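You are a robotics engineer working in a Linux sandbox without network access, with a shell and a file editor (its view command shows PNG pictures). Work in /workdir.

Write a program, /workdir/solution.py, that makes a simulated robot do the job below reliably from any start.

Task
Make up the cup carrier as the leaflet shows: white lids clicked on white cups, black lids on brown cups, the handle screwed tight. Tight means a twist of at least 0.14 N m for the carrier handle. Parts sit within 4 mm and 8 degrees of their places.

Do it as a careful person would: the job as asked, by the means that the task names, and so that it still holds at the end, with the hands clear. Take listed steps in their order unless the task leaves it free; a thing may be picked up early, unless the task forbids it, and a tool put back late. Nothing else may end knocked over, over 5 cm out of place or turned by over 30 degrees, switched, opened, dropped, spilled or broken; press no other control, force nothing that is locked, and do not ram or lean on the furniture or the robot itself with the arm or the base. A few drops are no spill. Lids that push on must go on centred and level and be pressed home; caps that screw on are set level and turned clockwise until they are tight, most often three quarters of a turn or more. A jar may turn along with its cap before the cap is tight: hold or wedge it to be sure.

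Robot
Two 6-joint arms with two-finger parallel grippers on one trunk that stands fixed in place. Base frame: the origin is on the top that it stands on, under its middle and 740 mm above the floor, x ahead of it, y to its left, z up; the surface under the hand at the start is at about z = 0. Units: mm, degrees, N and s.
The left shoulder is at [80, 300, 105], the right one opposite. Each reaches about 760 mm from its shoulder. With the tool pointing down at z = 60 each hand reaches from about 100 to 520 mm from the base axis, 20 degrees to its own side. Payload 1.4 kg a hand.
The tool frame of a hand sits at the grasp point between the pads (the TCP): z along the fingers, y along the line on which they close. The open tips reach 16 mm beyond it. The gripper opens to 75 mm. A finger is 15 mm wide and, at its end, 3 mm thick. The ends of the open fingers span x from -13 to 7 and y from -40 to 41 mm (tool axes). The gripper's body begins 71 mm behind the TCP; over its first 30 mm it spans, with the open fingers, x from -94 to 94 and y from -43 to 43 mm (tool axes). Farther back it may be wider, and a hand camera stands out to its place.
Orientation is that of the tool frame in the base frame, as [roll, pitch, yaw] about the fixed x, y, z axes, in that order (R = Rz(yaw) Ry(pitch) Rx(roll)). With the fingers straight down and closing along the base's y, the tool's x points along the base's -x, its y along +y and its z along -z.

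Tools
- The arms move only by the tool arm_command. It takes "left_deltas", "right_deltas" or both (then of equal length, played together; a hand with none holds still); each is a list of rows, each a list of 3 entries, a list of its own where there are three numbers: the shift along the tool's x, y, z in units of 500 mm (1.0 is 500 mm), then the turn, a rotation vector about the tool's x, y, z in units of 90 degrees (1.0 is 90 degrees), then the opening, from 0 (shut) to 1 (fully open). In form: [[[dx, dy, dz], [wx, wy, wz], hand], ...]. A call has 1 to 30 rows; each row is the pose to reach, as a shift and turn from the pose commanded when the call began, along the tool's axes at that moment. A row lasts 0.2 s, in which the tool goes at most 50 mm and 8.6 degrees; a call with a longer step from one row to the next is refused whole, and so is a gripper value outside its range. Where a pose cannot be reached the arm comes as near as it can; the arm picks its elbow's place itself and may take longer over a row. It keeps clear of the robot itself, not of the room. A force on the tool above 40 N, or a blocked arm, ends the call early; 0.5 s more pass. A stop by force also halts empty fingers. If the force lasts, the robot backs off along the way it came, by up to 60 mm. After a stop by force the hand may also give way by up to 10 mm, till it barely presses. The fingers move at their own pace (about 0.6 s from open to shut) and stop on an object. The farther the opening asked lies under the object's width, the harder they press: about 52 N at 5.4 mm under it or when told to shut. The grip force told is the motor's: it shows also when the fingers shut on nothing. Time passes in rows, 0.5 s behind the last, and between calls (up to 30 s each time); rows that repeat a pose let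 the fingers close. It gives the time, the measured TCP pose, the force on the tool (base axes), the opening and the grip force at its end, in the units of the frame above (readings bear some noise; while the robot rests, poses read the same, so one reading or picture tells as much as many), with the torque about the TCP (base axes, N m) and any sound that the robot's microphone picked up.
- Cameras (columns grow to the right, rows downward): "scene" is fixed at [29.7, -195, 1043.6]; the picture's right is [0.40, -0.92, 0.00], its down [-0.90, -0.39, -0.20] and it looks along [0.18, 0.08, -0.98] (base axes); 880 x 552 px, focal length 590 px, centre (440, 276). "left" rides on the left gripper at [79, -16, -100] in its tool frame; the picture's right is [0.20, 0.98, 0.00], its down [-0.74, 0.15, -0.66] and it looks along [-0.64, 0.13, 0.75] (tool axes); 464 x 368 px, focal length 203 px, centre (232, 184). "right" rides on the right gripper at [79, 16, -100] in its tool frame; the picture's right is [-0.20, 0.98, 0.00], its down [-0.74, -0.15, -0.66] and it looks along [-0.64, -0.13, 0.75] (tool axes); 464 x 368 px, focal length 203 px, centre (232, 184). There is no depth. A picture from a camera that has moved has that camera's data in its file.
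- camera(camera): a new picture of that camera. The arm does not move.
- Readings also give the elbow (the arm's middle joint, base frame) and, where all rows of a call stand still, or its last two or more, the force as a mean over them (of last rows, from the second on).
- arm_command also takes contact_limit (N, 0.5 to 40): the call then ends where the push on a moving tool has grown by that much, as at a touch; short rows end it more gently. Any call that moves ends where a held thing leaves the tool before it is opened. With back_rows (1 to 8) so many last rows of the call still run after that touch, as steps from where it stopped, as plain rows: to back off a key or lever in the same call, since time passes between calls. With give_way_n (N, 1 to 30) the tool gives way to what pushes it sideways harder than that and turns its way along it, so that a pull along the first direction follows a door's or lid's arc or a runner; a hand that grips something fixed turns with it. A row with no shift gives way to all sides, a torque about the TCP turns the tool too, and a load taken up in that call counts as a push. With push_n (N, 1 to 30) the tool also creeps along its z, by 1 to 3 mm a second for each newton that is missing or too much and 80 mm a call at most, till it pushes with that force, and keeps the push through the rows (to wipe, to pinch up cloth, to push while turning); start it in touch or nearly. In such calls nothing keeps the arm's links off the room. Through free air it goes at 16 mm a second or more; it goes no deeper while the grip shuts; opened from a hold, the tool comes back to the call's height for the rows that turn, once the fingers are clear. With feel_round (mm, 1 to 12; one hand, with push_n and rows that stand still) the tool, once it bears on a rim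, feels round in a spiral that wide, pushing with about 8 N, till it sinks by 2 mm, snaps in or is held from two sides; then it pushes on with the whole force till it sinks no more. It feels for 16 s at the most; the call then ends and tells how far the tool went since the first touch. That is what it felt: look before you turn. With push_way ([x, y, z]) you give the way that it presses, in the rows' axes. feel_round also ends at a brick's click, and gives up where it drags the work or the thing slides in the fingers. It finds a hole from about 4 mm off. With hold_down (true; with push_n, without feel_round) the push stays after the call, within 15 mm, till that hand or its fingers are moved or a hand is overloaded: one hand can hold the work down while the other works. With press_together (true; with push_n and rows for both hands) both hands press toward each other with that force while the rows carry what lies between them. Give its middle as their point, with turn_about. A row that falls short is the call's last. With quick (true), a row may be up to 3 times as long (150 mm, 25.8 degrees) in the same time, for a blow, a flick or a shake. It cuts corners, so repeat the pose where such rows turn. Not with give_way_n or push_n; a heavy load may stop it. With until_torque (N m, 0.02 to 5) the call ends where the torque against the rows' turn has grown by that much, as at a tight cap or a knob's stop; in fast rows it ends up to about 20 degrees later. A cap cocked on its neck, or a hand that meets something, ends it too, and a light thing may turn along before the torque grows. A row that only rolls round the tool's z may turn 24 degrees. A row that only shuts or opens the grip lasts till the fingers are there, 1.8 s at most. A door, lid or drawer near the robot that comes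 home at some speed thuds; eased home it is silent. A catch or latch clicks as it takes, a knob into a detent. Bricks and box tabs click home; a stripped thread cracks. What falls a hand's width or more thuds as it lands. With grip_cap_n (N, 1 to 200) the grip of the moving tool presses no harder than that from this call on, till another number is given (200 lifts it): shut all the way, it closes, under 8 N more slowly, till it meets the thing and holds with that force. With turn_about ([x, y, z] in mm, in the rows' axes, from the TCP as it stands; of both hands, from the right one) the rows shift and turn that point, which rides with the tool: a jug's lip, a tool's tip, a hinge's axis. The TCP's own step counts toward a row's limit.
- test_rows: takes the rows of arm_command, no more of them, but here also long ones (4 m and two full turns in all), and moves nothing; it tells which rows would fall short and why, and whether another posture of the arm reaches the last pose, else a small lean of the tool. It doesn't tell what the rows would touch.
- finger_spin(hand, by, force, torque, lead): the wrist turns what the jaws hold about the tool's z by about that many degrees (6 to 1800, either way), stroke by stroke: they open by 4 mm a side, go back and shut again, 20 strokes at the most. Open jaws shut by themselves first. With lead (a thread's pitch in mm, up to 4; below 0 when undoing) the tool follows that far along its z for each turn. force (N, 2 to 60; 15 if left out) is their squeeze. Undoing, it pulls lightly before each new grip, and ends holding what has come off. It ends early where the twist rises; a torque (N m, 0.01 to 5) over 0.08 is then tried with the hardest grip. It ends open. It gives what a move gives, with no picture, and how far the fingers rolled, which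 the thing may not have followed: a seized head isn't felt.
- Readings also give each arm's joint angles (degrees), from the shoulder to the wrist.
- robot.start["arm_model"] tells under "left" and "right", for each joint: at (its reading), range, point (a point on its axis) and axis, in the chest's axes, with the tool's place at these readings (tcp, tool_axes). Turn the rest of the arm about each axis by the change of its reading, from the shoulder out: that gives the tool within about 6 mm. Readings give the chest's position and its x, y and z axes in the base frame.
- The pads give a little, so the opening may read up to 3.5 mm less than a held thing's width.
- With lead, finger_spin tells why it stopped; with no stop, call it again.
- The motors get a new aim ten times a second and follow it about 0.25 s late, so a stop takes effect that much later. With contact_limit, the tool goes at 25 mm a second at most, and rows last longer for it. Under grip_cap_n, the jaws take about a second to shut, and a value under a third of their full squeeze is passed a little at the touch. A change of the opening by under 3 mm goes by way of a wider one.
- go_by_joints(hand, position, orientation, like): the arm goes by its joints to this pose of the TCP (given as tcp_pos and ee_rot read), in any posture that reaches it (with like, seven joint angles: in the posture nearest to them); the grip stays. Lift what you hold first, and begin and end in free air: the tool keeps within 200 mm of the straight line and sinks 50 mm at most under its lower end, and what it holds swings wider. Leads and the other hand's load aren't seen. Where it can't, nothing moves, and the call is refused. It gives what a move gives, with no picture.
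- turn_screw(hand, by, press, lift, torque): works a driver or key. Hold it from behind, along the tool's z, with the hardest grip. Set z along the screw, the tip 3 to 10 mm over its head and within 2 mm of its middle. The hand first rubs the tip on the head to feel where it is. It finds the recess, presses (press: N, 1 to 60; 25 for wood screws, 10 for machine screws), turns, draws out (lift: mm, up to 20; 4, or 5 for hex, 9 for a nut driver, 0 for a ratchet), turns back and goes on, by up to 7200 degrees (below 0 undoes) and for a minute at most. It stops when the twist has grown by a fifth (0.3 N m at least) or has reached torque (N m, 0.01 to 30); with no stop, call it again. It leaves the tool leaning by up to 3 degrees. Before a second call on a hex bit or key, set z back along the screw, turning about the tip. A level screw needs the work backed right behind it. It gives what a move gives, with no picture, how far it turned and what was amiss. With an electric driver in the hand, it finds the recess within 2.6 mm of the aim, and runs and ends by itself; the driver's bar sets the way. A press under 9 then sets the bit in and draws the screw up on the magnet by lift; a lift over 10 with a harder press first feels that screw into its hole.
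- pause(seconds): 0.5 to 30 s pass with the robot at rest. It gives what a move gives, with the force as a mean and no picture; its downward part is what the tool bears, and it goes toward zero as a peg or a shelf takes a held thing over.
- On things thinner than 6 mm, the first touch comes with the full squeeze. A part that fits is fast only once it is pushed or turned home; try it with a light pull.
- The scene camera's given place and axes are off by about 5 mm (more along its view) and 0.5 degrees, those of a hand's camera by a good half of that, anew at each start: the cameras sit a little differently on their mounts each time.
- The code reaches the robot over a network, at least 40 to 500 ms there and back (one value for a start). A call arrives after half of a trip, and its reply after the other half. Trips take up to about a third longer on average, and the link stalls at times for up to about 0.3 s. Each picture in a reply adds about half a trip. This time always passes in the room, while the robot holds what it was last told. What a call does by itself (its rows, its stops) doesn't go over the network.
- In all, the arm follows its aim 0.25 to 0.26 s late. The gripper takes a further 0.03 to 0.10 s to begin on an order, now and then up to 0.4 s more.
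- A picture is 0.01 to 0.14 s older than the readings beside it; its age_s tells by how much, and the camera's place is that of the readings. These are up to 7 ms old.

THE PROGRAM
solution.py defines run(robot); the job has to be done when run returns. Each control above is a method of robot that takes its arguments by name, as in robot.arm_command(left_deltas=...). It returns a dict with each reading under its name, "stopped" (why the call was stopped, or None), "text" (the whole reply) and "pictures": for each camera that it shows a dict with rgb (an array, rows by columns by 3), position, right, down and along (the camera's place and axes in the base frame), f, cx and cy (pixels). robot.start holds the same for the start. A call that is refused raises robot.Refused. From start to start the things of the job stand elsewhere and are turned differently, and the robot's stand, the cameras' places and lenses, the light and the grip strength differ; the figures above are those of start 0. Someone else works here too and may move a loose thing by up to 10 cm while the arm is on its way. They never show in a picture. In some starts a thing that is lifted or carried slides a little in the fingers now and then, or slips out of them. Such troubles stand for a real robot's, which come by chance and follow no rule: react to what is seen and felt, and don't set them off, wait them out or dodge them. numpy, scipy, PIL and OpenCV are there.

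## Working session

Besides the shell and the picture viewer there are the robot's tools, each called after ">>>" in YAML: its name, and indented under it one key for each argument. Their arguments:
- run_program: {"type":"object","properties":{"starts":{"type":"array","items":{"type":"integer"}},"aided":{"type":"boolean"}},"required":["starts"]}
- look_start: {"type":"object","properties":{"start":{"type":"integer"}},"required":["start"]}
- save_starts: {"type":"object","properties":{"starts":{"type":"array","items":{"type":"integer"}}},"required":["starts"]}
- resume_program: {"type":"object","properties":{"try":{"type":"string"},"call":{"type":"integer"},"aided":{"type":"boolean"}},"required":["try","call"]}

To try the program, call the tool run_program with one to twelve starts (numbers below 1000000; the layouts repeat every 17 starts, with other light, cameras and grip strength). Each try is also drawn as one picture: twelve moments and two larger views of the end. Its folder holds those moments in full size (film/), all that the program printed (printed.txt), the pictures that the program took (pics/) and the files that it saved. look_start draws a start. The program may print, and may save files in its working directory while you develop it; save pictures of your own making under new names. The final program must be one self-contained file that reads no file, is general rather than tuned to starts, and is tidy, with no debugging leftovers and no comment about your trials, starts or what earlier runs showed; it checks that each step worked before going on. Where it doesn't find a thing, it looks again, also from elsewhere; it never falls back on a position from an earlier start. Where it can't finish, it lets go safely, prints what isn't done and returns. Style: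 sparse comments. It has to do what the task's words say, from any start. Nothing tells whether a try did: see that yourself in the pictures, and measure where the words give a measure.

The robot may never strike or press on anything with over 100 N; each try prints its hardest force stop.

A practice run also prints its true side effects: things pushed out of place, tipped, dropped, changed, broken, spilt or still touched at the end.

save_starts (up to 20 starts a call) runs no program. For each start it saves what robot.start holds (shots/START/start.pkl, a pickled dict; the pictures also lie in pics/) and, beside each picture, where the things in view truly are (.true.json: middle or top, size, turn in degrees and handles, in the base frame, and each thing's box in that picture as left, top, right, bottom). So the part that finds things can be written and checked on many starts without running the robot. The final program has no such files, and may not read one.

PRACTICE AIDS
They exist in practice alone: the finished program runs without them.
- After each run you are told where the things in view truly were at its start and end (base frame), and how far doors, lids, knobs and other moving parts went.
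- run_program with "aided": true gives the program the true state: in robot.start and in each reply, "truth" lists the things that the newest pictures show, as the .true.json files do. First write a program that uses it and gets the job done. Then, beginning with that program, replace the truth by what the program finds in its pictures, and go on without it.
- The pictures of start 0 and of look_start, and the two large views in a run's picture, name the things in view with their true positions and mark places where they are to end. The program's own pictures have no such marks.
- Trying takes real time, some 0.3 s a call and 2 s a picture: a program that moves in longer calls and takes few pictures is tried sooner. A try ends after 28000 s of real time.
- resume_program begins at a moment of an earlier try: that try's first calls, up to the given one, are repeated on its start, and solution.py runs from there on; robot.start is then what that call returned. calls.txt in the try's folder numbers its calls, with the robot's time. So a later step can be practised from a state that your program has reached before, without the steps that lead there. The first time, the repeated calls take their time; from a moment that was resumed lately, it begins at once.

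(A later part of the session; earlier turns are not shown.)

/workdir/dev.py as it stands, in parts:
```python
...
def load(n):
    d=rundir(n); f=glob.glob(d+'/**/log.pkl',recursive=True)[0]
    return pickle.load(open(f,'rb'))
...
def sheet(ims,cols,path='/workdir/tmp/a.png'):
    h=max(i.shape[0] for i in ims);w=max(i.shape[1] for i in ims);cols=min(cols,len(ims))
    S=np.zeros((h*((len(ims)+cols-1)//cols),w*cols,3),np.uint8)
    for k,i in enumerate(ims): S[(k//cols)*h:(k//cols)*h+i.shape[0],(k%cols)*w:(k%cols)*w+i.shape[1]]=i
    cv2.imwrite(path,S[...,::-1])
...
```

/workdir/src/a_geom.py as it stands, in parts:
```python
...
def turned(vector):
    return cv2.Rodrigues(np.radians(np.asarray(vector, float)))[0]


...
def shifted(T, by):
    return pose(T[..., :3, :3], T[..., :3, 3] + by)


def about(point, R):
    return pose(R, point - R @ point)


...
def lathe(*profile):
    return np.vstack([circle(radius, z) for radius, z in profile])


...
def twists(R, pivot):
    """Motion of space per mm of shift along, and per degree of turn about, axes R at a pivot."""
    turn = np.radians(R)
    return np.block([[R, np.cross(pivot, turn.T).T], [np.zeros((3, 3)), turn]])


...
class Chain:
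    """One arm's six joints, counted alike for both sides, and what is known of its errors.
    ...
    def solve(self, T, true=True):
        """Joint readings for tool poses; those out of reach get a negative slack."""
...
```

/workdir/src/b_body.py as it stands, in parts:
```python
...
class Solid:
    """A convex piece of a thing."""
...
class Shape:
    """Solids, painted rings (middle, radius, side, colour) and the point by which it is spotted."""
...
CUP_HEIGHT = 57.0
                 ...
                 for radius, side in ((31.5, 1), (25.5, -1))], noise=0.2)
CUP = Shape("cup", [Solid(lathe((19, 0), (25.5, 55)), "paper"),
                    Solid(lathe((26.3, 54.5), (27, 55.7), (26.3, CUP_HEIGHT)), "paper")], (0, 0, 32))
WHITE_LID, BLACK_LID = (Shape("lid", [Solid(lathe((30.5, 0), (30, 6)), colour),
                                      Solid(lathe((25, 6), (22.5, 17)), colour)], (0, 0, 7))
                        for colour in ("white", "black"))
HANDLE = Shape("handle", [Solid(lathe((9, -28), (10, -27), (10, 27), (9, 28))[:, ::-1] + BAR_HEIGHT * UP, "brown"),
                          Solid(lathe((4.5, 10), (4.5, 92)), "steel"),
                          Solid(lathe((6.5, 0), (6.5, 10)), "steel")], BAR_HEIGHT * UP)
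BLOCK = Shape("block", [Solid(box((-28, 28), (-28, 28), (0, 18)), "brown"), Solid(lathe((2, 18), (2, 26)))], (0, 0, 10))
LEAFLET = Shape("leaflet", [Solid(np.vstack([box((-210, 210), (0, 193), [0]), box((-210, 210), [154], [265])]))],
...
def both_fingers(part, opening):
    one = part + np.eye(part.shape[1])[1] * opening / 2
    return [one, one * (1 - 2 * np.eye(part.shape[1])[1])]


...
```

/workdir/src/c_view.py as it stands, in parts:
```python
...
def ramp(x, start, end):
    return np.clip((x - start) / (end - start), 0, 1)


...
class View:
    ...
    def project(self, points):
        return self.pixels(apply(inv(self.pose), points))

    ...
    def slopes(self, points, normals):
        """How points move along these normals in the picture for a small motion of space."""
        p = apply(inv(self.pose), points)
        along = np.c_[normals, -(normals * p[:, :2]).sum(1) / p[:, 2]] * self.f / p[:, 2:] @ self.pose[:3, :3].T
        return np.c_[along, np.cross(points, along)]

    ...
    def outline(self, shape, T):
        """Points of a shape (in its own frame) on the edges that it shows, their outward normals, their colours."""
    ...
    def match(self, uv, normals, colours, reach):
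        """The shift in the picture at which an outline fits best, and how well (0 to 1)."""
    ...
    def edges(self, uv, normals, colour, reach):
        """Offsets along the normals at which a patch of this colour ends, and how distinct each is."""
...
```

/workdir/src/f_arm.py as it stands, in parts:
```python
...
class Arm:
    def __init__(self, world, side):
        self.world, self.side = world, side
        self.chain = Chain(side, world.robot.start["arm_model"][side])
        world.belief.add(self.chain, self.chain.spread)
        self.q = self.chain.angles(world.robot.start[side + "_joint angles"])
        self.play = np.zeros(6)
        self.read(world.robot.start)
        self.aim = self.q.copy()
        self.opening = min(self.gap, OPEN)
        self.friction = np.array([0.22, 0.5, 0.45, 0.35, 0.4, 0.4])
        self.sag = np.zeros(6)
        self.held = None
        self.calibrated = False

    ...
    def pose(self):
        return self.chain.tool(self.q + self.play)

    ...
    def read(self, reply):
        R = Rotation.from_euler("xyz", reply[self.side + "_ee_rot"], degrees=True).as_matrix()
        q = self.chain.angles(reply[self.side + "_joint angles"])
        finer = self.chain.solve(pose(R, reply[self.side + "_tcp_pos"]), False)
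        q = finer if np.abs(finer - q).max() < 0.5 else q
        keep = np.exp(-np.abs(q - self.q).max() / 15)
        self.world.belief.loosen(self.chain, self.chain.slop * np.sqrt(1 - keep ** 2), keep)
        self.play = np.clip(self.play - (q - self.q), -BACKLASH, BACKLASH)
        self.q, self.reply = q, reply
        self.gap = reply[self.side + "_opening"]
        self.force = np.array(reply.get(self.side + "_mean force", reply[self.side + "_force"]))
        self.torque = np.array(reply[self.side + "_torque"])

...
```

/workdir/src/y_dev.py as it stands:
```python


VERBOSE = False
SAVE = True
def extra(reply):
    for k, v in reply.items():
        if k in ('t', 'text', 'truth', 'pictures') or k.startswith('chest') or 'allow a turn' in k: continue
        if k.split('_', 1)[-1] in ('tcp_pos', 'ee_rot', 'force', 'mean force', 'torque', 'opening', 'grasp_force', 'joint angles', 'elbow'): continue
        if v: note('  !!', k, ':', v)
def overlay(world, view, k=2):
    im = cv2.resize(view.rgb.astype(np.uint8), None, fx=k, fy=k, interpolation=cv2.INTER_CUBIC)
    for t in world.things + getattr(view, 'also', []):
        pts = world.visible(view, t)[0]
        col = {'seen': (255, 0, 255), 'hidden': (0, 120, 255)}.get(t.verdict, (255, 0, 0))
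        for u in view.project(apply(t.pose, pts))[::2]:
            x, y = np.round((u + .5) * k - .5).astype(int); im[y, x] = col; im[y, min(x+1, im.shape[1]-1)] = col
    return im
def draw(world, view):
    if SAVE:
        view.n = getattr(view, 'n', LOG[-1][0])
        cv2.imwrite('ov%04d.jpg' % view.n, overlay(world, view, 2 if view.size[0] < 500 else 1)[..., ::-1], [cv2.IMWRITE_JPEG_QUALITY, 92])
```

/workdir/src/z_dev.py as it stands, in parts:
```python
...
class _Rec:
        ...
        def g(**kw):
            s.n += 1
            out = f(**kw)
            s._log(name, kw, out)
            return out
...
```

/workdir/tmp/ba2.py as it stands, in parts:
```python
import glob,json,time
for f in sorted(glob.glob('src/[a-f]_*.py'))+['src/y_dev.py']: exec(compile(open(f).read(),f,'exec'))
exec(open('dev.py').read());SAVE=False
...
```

View /workdir/tmp/a.png

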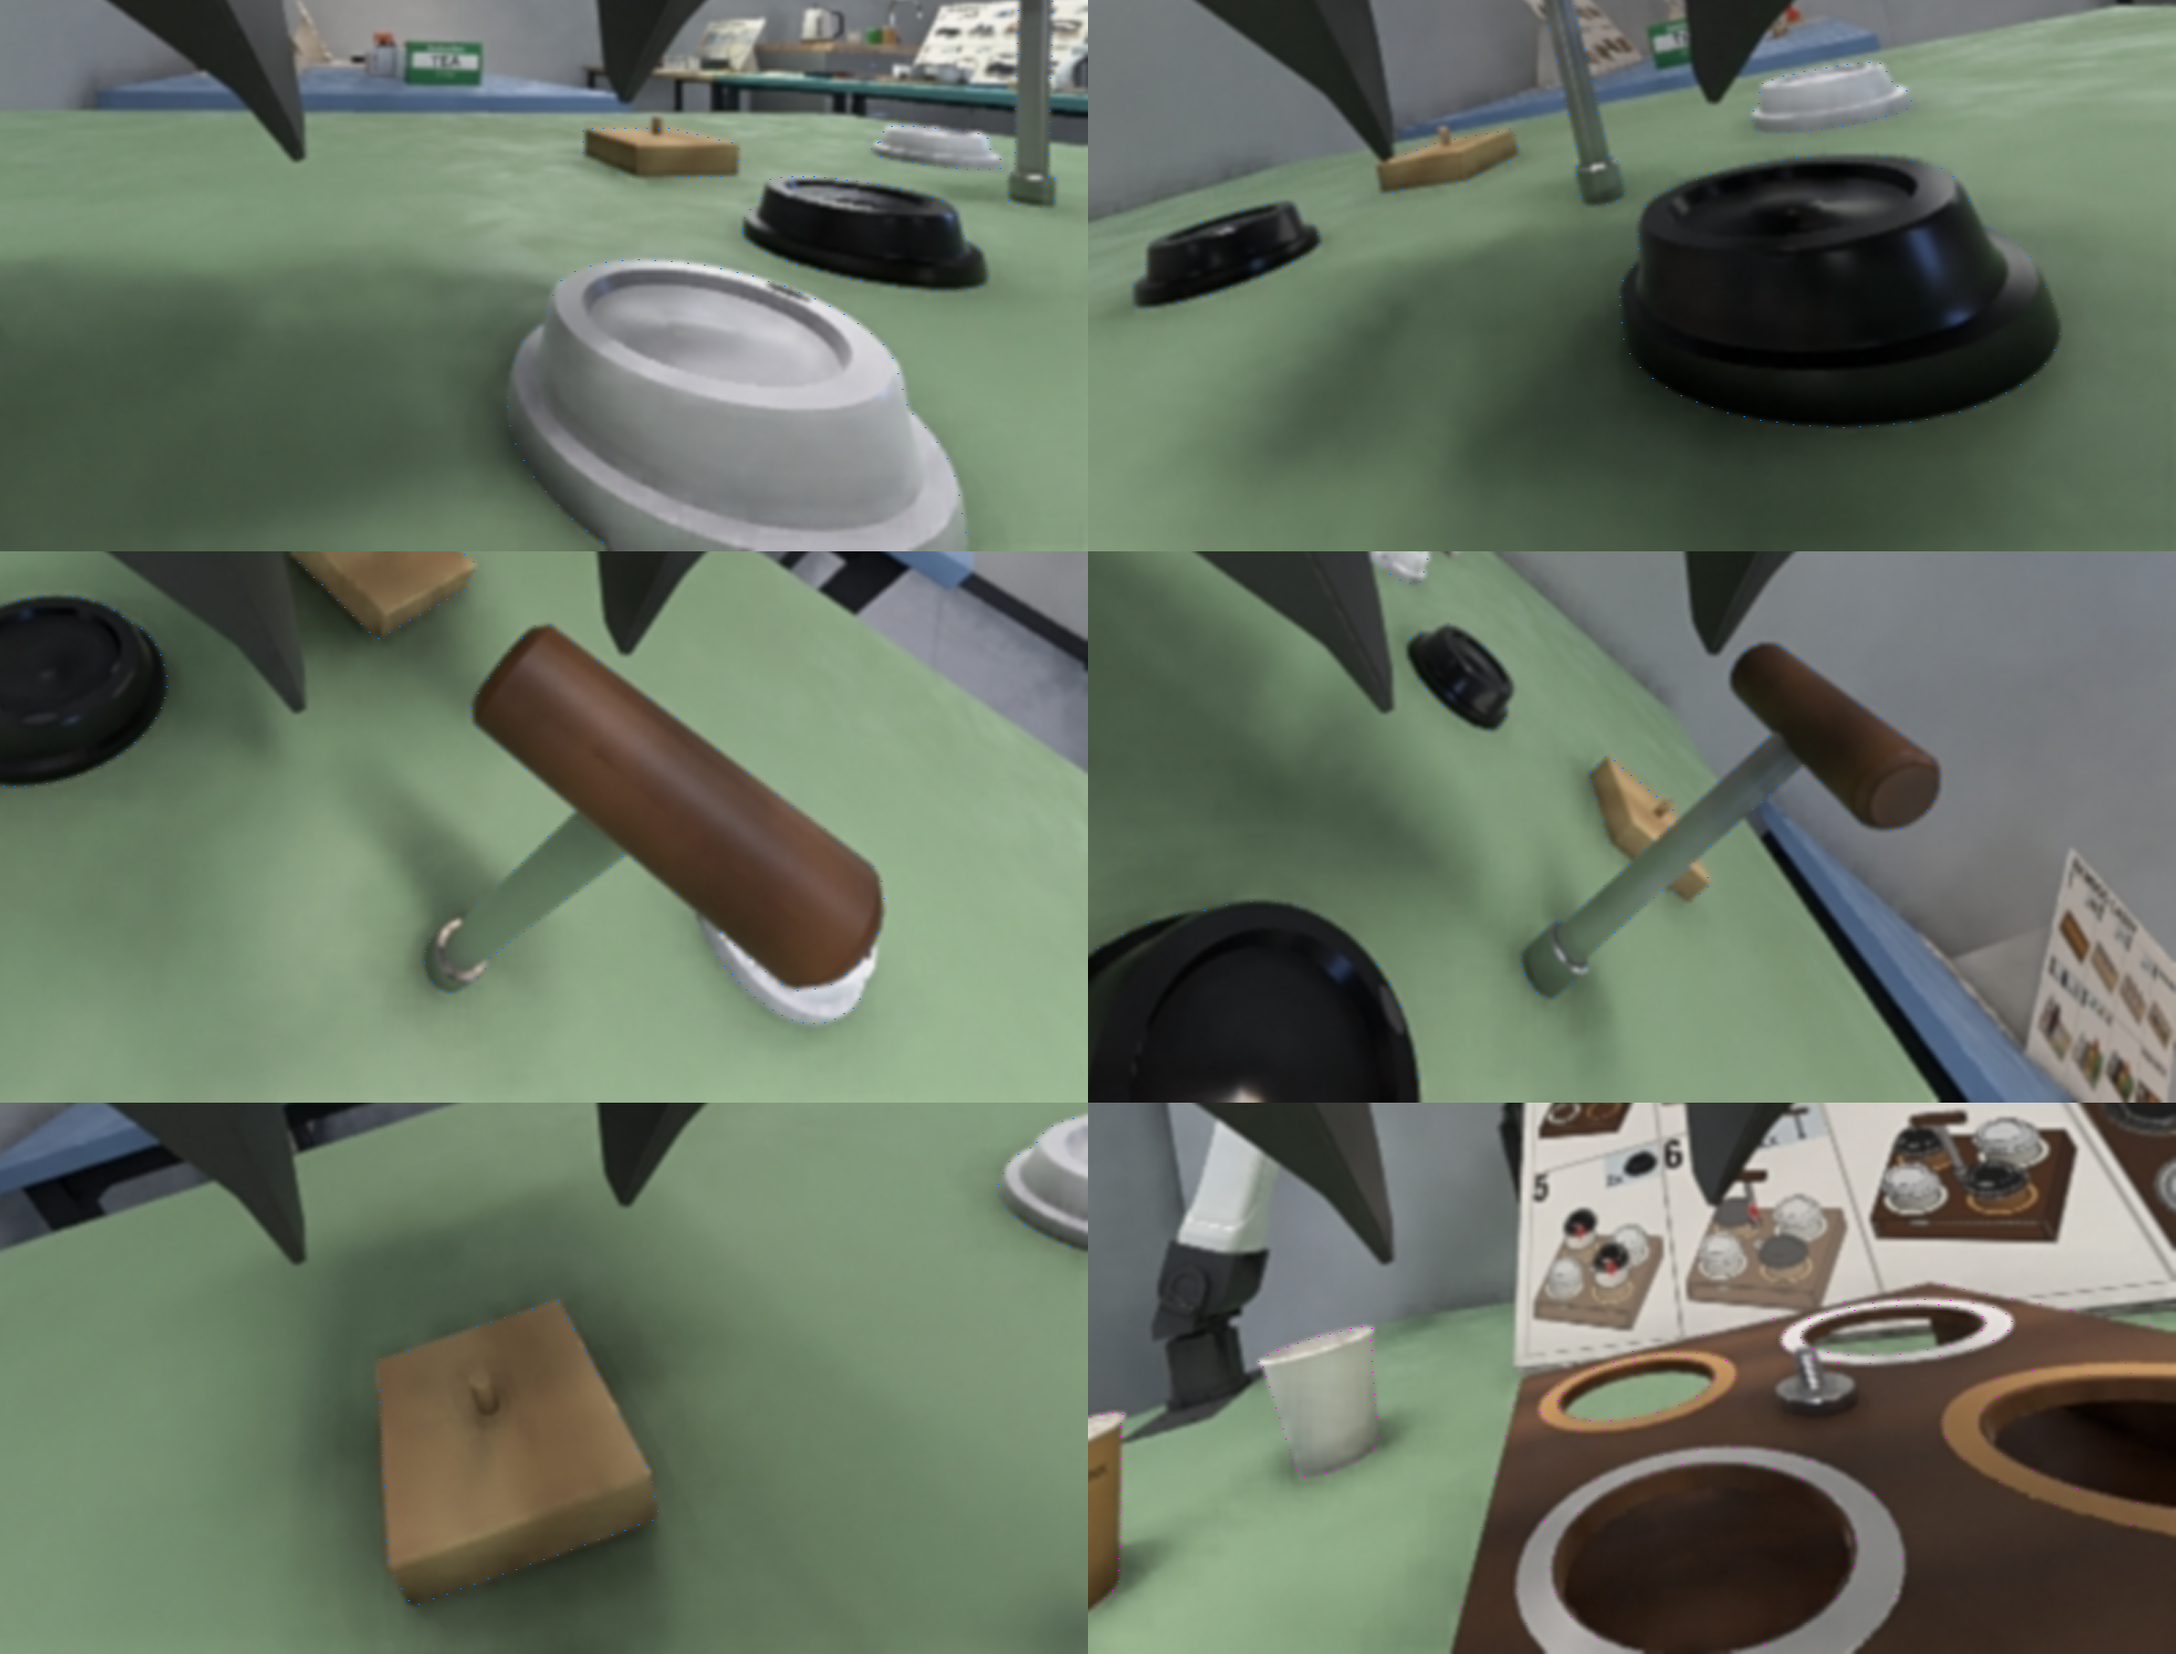

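```bash
cd /workdir && python3 - <<'E'
import re
s=open('src/b_body.py').read()
s=s.replace('''Solid(lathe((19, 0), (25.5, 55)), "paper"),
                    Solid(lathe((26.3, 54.5), (27, 55.7), (26.3, CUP_HEIGHT)), "paper")''','''Solid(lathe((19.8, 0), (26.3, 55)), "paper"),
                    Solid(lathe((27.3, 54.5), (28, 55.7), (27.3, CUP_HEIGHT)), "paper")''')
s=s.replace('''lathe((30.5, 0), (30, 6))''','lathe((29.9, 0), (29, 5.5))').replace('lathe((25, 6), (22.5, 17))','lathe((26.2, 5.5), (23.1, 16.8))')
s=s.replace('lathe((9, -28), (10, -27), (10, 27), (9, 28))','lathe((8, -27.8), (9.9, -26), (9.9, 26), (8, 27.8))').replace('lathe((4.5, 10), (4.5, 92))','lathe((4.9, 10), (4.9, 92))').replace('lathe((6.5, 0), (6.5, 10))','lathe((6.9, 0), (6.9, 11.5))')
s=s.replace('box((-28, 28), (-28, 28), (0, 18)), "brown"), Solid(lathe((2, 18), (2, 26)))','box((-27.8, 27.8), (-27.8, 27.8), (0, 15.6)), "brown"), Solid(lathe((2, 15), (2, 26)))')
open('src/b_body.py','w').write(s)
E
ls shots | tr '\n' ' '; cat > tmp/fing.py <<'E'
import glob,json,time
for f in sorted(glob.glob('src/[a-f]_*.py'))+['src/y_dev.py']: exec(compile(open(f).read(),f,'exec'))
exec(open('dev.py').read());SAVE=False
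V=[]
for f in sorted(glob.glob('shots/*/start.pkl')):
    S=pickle.load(open(f,'rb'))
    for h in ('left','right'):
        v=View(S['pictures'][h],np.array([115,140,115],np.float32));c=Chain(h,S['arm_model'][h]);v.pose=c.ideal[6].copy();v.gap=S[h+'_opening'];v.d=np.zeros(6);v.h=h
        if v.maps['table'][130:230,100:380].mean()>.45: V.append(v)
print(len(V))
P=dict(a=5.5,b=-5,t=3,a2=6.5,b2=-30,t2=8,t3=8,t1=3)
def mk(p): return np.array([(p['a'],0,16),(p['a'],p['t'],16),(p['b'],0,16),(p['b'],p['t1'],16),(p['a2'],0,-14),(p['a2'],p['t2'],-14),(p['b2'],0,-14),(p['b2'],p['t3'],-14)],float)
names=list(P);n=len(names)
for it in range(8):
    N=n+6*len(V);H=np.zeros((N,N));g=np.zeros(N);H[range(n),range(n)]+=1/1.;res=[]
    for i,v in enumerate(V):
        j=n+6*i;pr=1/np.array([2.5,2.5,2.5,.3,.3,.3])**2;H[range(j,j+6),range(j,j+6)]+=pr;g[j:j+6]-=pr*v.d;v.uv=[]
        for k in (0,1):
            sh=Shape('f',[Solid(both_fingers(mk(P),75)[k],'black')],(0,0,0))
            pts,nr,col=v.outline(sh,np.eye(4));m=pts[:,2]>-12;pts,nr,col=pts[m],nr[m],col[m];uv=v.project(pts);v.uv+=list(uv)
            if it==0: off=nr@v.match(uv,nr,col,12)[0];st=np.ones(len(uv))
            else: off,st=v.edges(uv,nr,'black',[0,5,4,3,2,2,2,2][it])
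            J=np.zeros((len(uv),n+6));J[:,n:]=-v.slopes(pts,nr)@twists(np.eye(3),v.pose[:3,3])
            base=both_fingers(mk(P),75)[k];U=v.project(base)
            near=np.argsort(-(U@nr.T),axis=0)[:2];A,B=U[near[0]],U[near[1]];s=((uv-A)*(B-A)).sum(1)/((B-A)**2).sum(1)
            for q,nm in enumerate(names):
                U2=v.project(both_fingers(mk({**P,nm:P[nm]+.05}),75)[k])-U
                J[:,q]=((U2[near[0]]*(1-s[:,None])+U2[near[1]]*s[:,None])*nr).sum(1)/.05*(it>0)
            wt=ramp(st,.08,.35)/(1+(off/[99,3,2,1,.7,.5,.5,.5][it])**2)**2/.5**2;ii=np.r_[:n,j:j+6]
            H[np.ix_(ii,ii)]+=(J.T*wt)@J;g[ii]+=(J.T*wt)@off;res+=list(off)
    d=np.linalg.solve(H,g)
    for k,nm in enumerate(names): P[nm]+=d[k]
    for i,v in enumerate(V): e=d[n+6*i:][:6];v.d+=e;v.pose=shifted(about(v.pose[:3,3],turned(e[3:]))@v.pose,e[:3])
    print({k:round(float(x),2) for k,x in P.items()},np.percentile(res,[5,25,50,75,95]))
for h in ('left','right'):
    D=np.array([v.d for v in V if v.h==h]);print(h,len(D),D.mean(0),D.std(0))
ims=[]
for v in V[:6]:
    im=cv2.resize(v.rgb.astype(np.uint8),None,fx=3,fy=3,interpolation=cv2.INTER_CUBIC)
    for u in v.uv: x,y=np.round((u+.5)*3-.5).astype(int);im[y,x]=(255,0,255)
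    ims.append(im[360:640,350:1050])
sheet(ims,2)
E
python3 tmp/fing.py
```

```text
0 1 10 11 12 13 14 15 16 17 18 19 2 3 4 5 6 7 8 9 25
{'a': 5.5, 'b': -5.0, 't': 3.0, 'a2': 6.5, 'b2': -30.0, 't2': 8.0, 't3': 8.0, 't1': 3.0} [-7.79 -4.38 -1.76  0.15  3.74]
{'a': 6.16, 'b': -6.42, 't': 3.05, 'a2': 8.07, 'b2': -30.88, 't2': 7.46, 't3': 8.0, 't1': 3.0} [-1.59  0.39  1.14  2.05  3.33]
{'a': 6.21, 'b': -6.72, 't': 2.83, 'a2': 7.92, 'b2': -30.21, 't2': 7.13, 't3': 8.0, 't1': 3.0} [-1.51 -0.15  0.21  0.85  2.41]
{'a': 6.23, 'b': -6.39, 't': 2.67, 'a2': 7.61, 'b2': -29.62, 't2': 7.07, 't3': 8.0, 't1': 3.0} [-0.92 -0.12  0.09  0.5   1.86]
{'a': 6.17, 'b': -6.04, 't': 2.72, 'a2': 7.3, 'b2': -29.3, 't2': 7.25, 't3': 8.0, 't1': 3.0} [-0.61 -0.1   0.05  0.34  1.03]
{'a': 6.19, 'b': -5.88, 't': 2.74, 'a2': 7.09, 'b2': -29.21, 't2': 7.42, 't3': 8.0, 't1': 3.0} [-0.54 -0.11  0.03  0.24  0.64]
{'a': 6.17, 'b': -5.78, 't': 2.74, 'a2': 6.97, 'b2': -29.2, 't2': 7.5, 't3': 8.0, 't1': 3.0} [-0.57 -0.11  0.01  0.15  0.44]
{'a': 6.17, 'b': -5.74, 't': 2.74, 'a2': 6.92, 'b2': -29.21, 't2': 7.54, 't3': 8.0, 't1': 3.0} [-0.58 -0.11  0.    0.13  0.42]
left 7 [-0.33  0.92  1.46  0.04  0.03 -0.05] [3.78 1.03 2.09 0.07 0.09 0.06]
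right 18 [ 0.14 -0.05  1.14 -0.07  0.02  0.02] [2.23 1.74 3.08 0.12 0.07 0.11]
```

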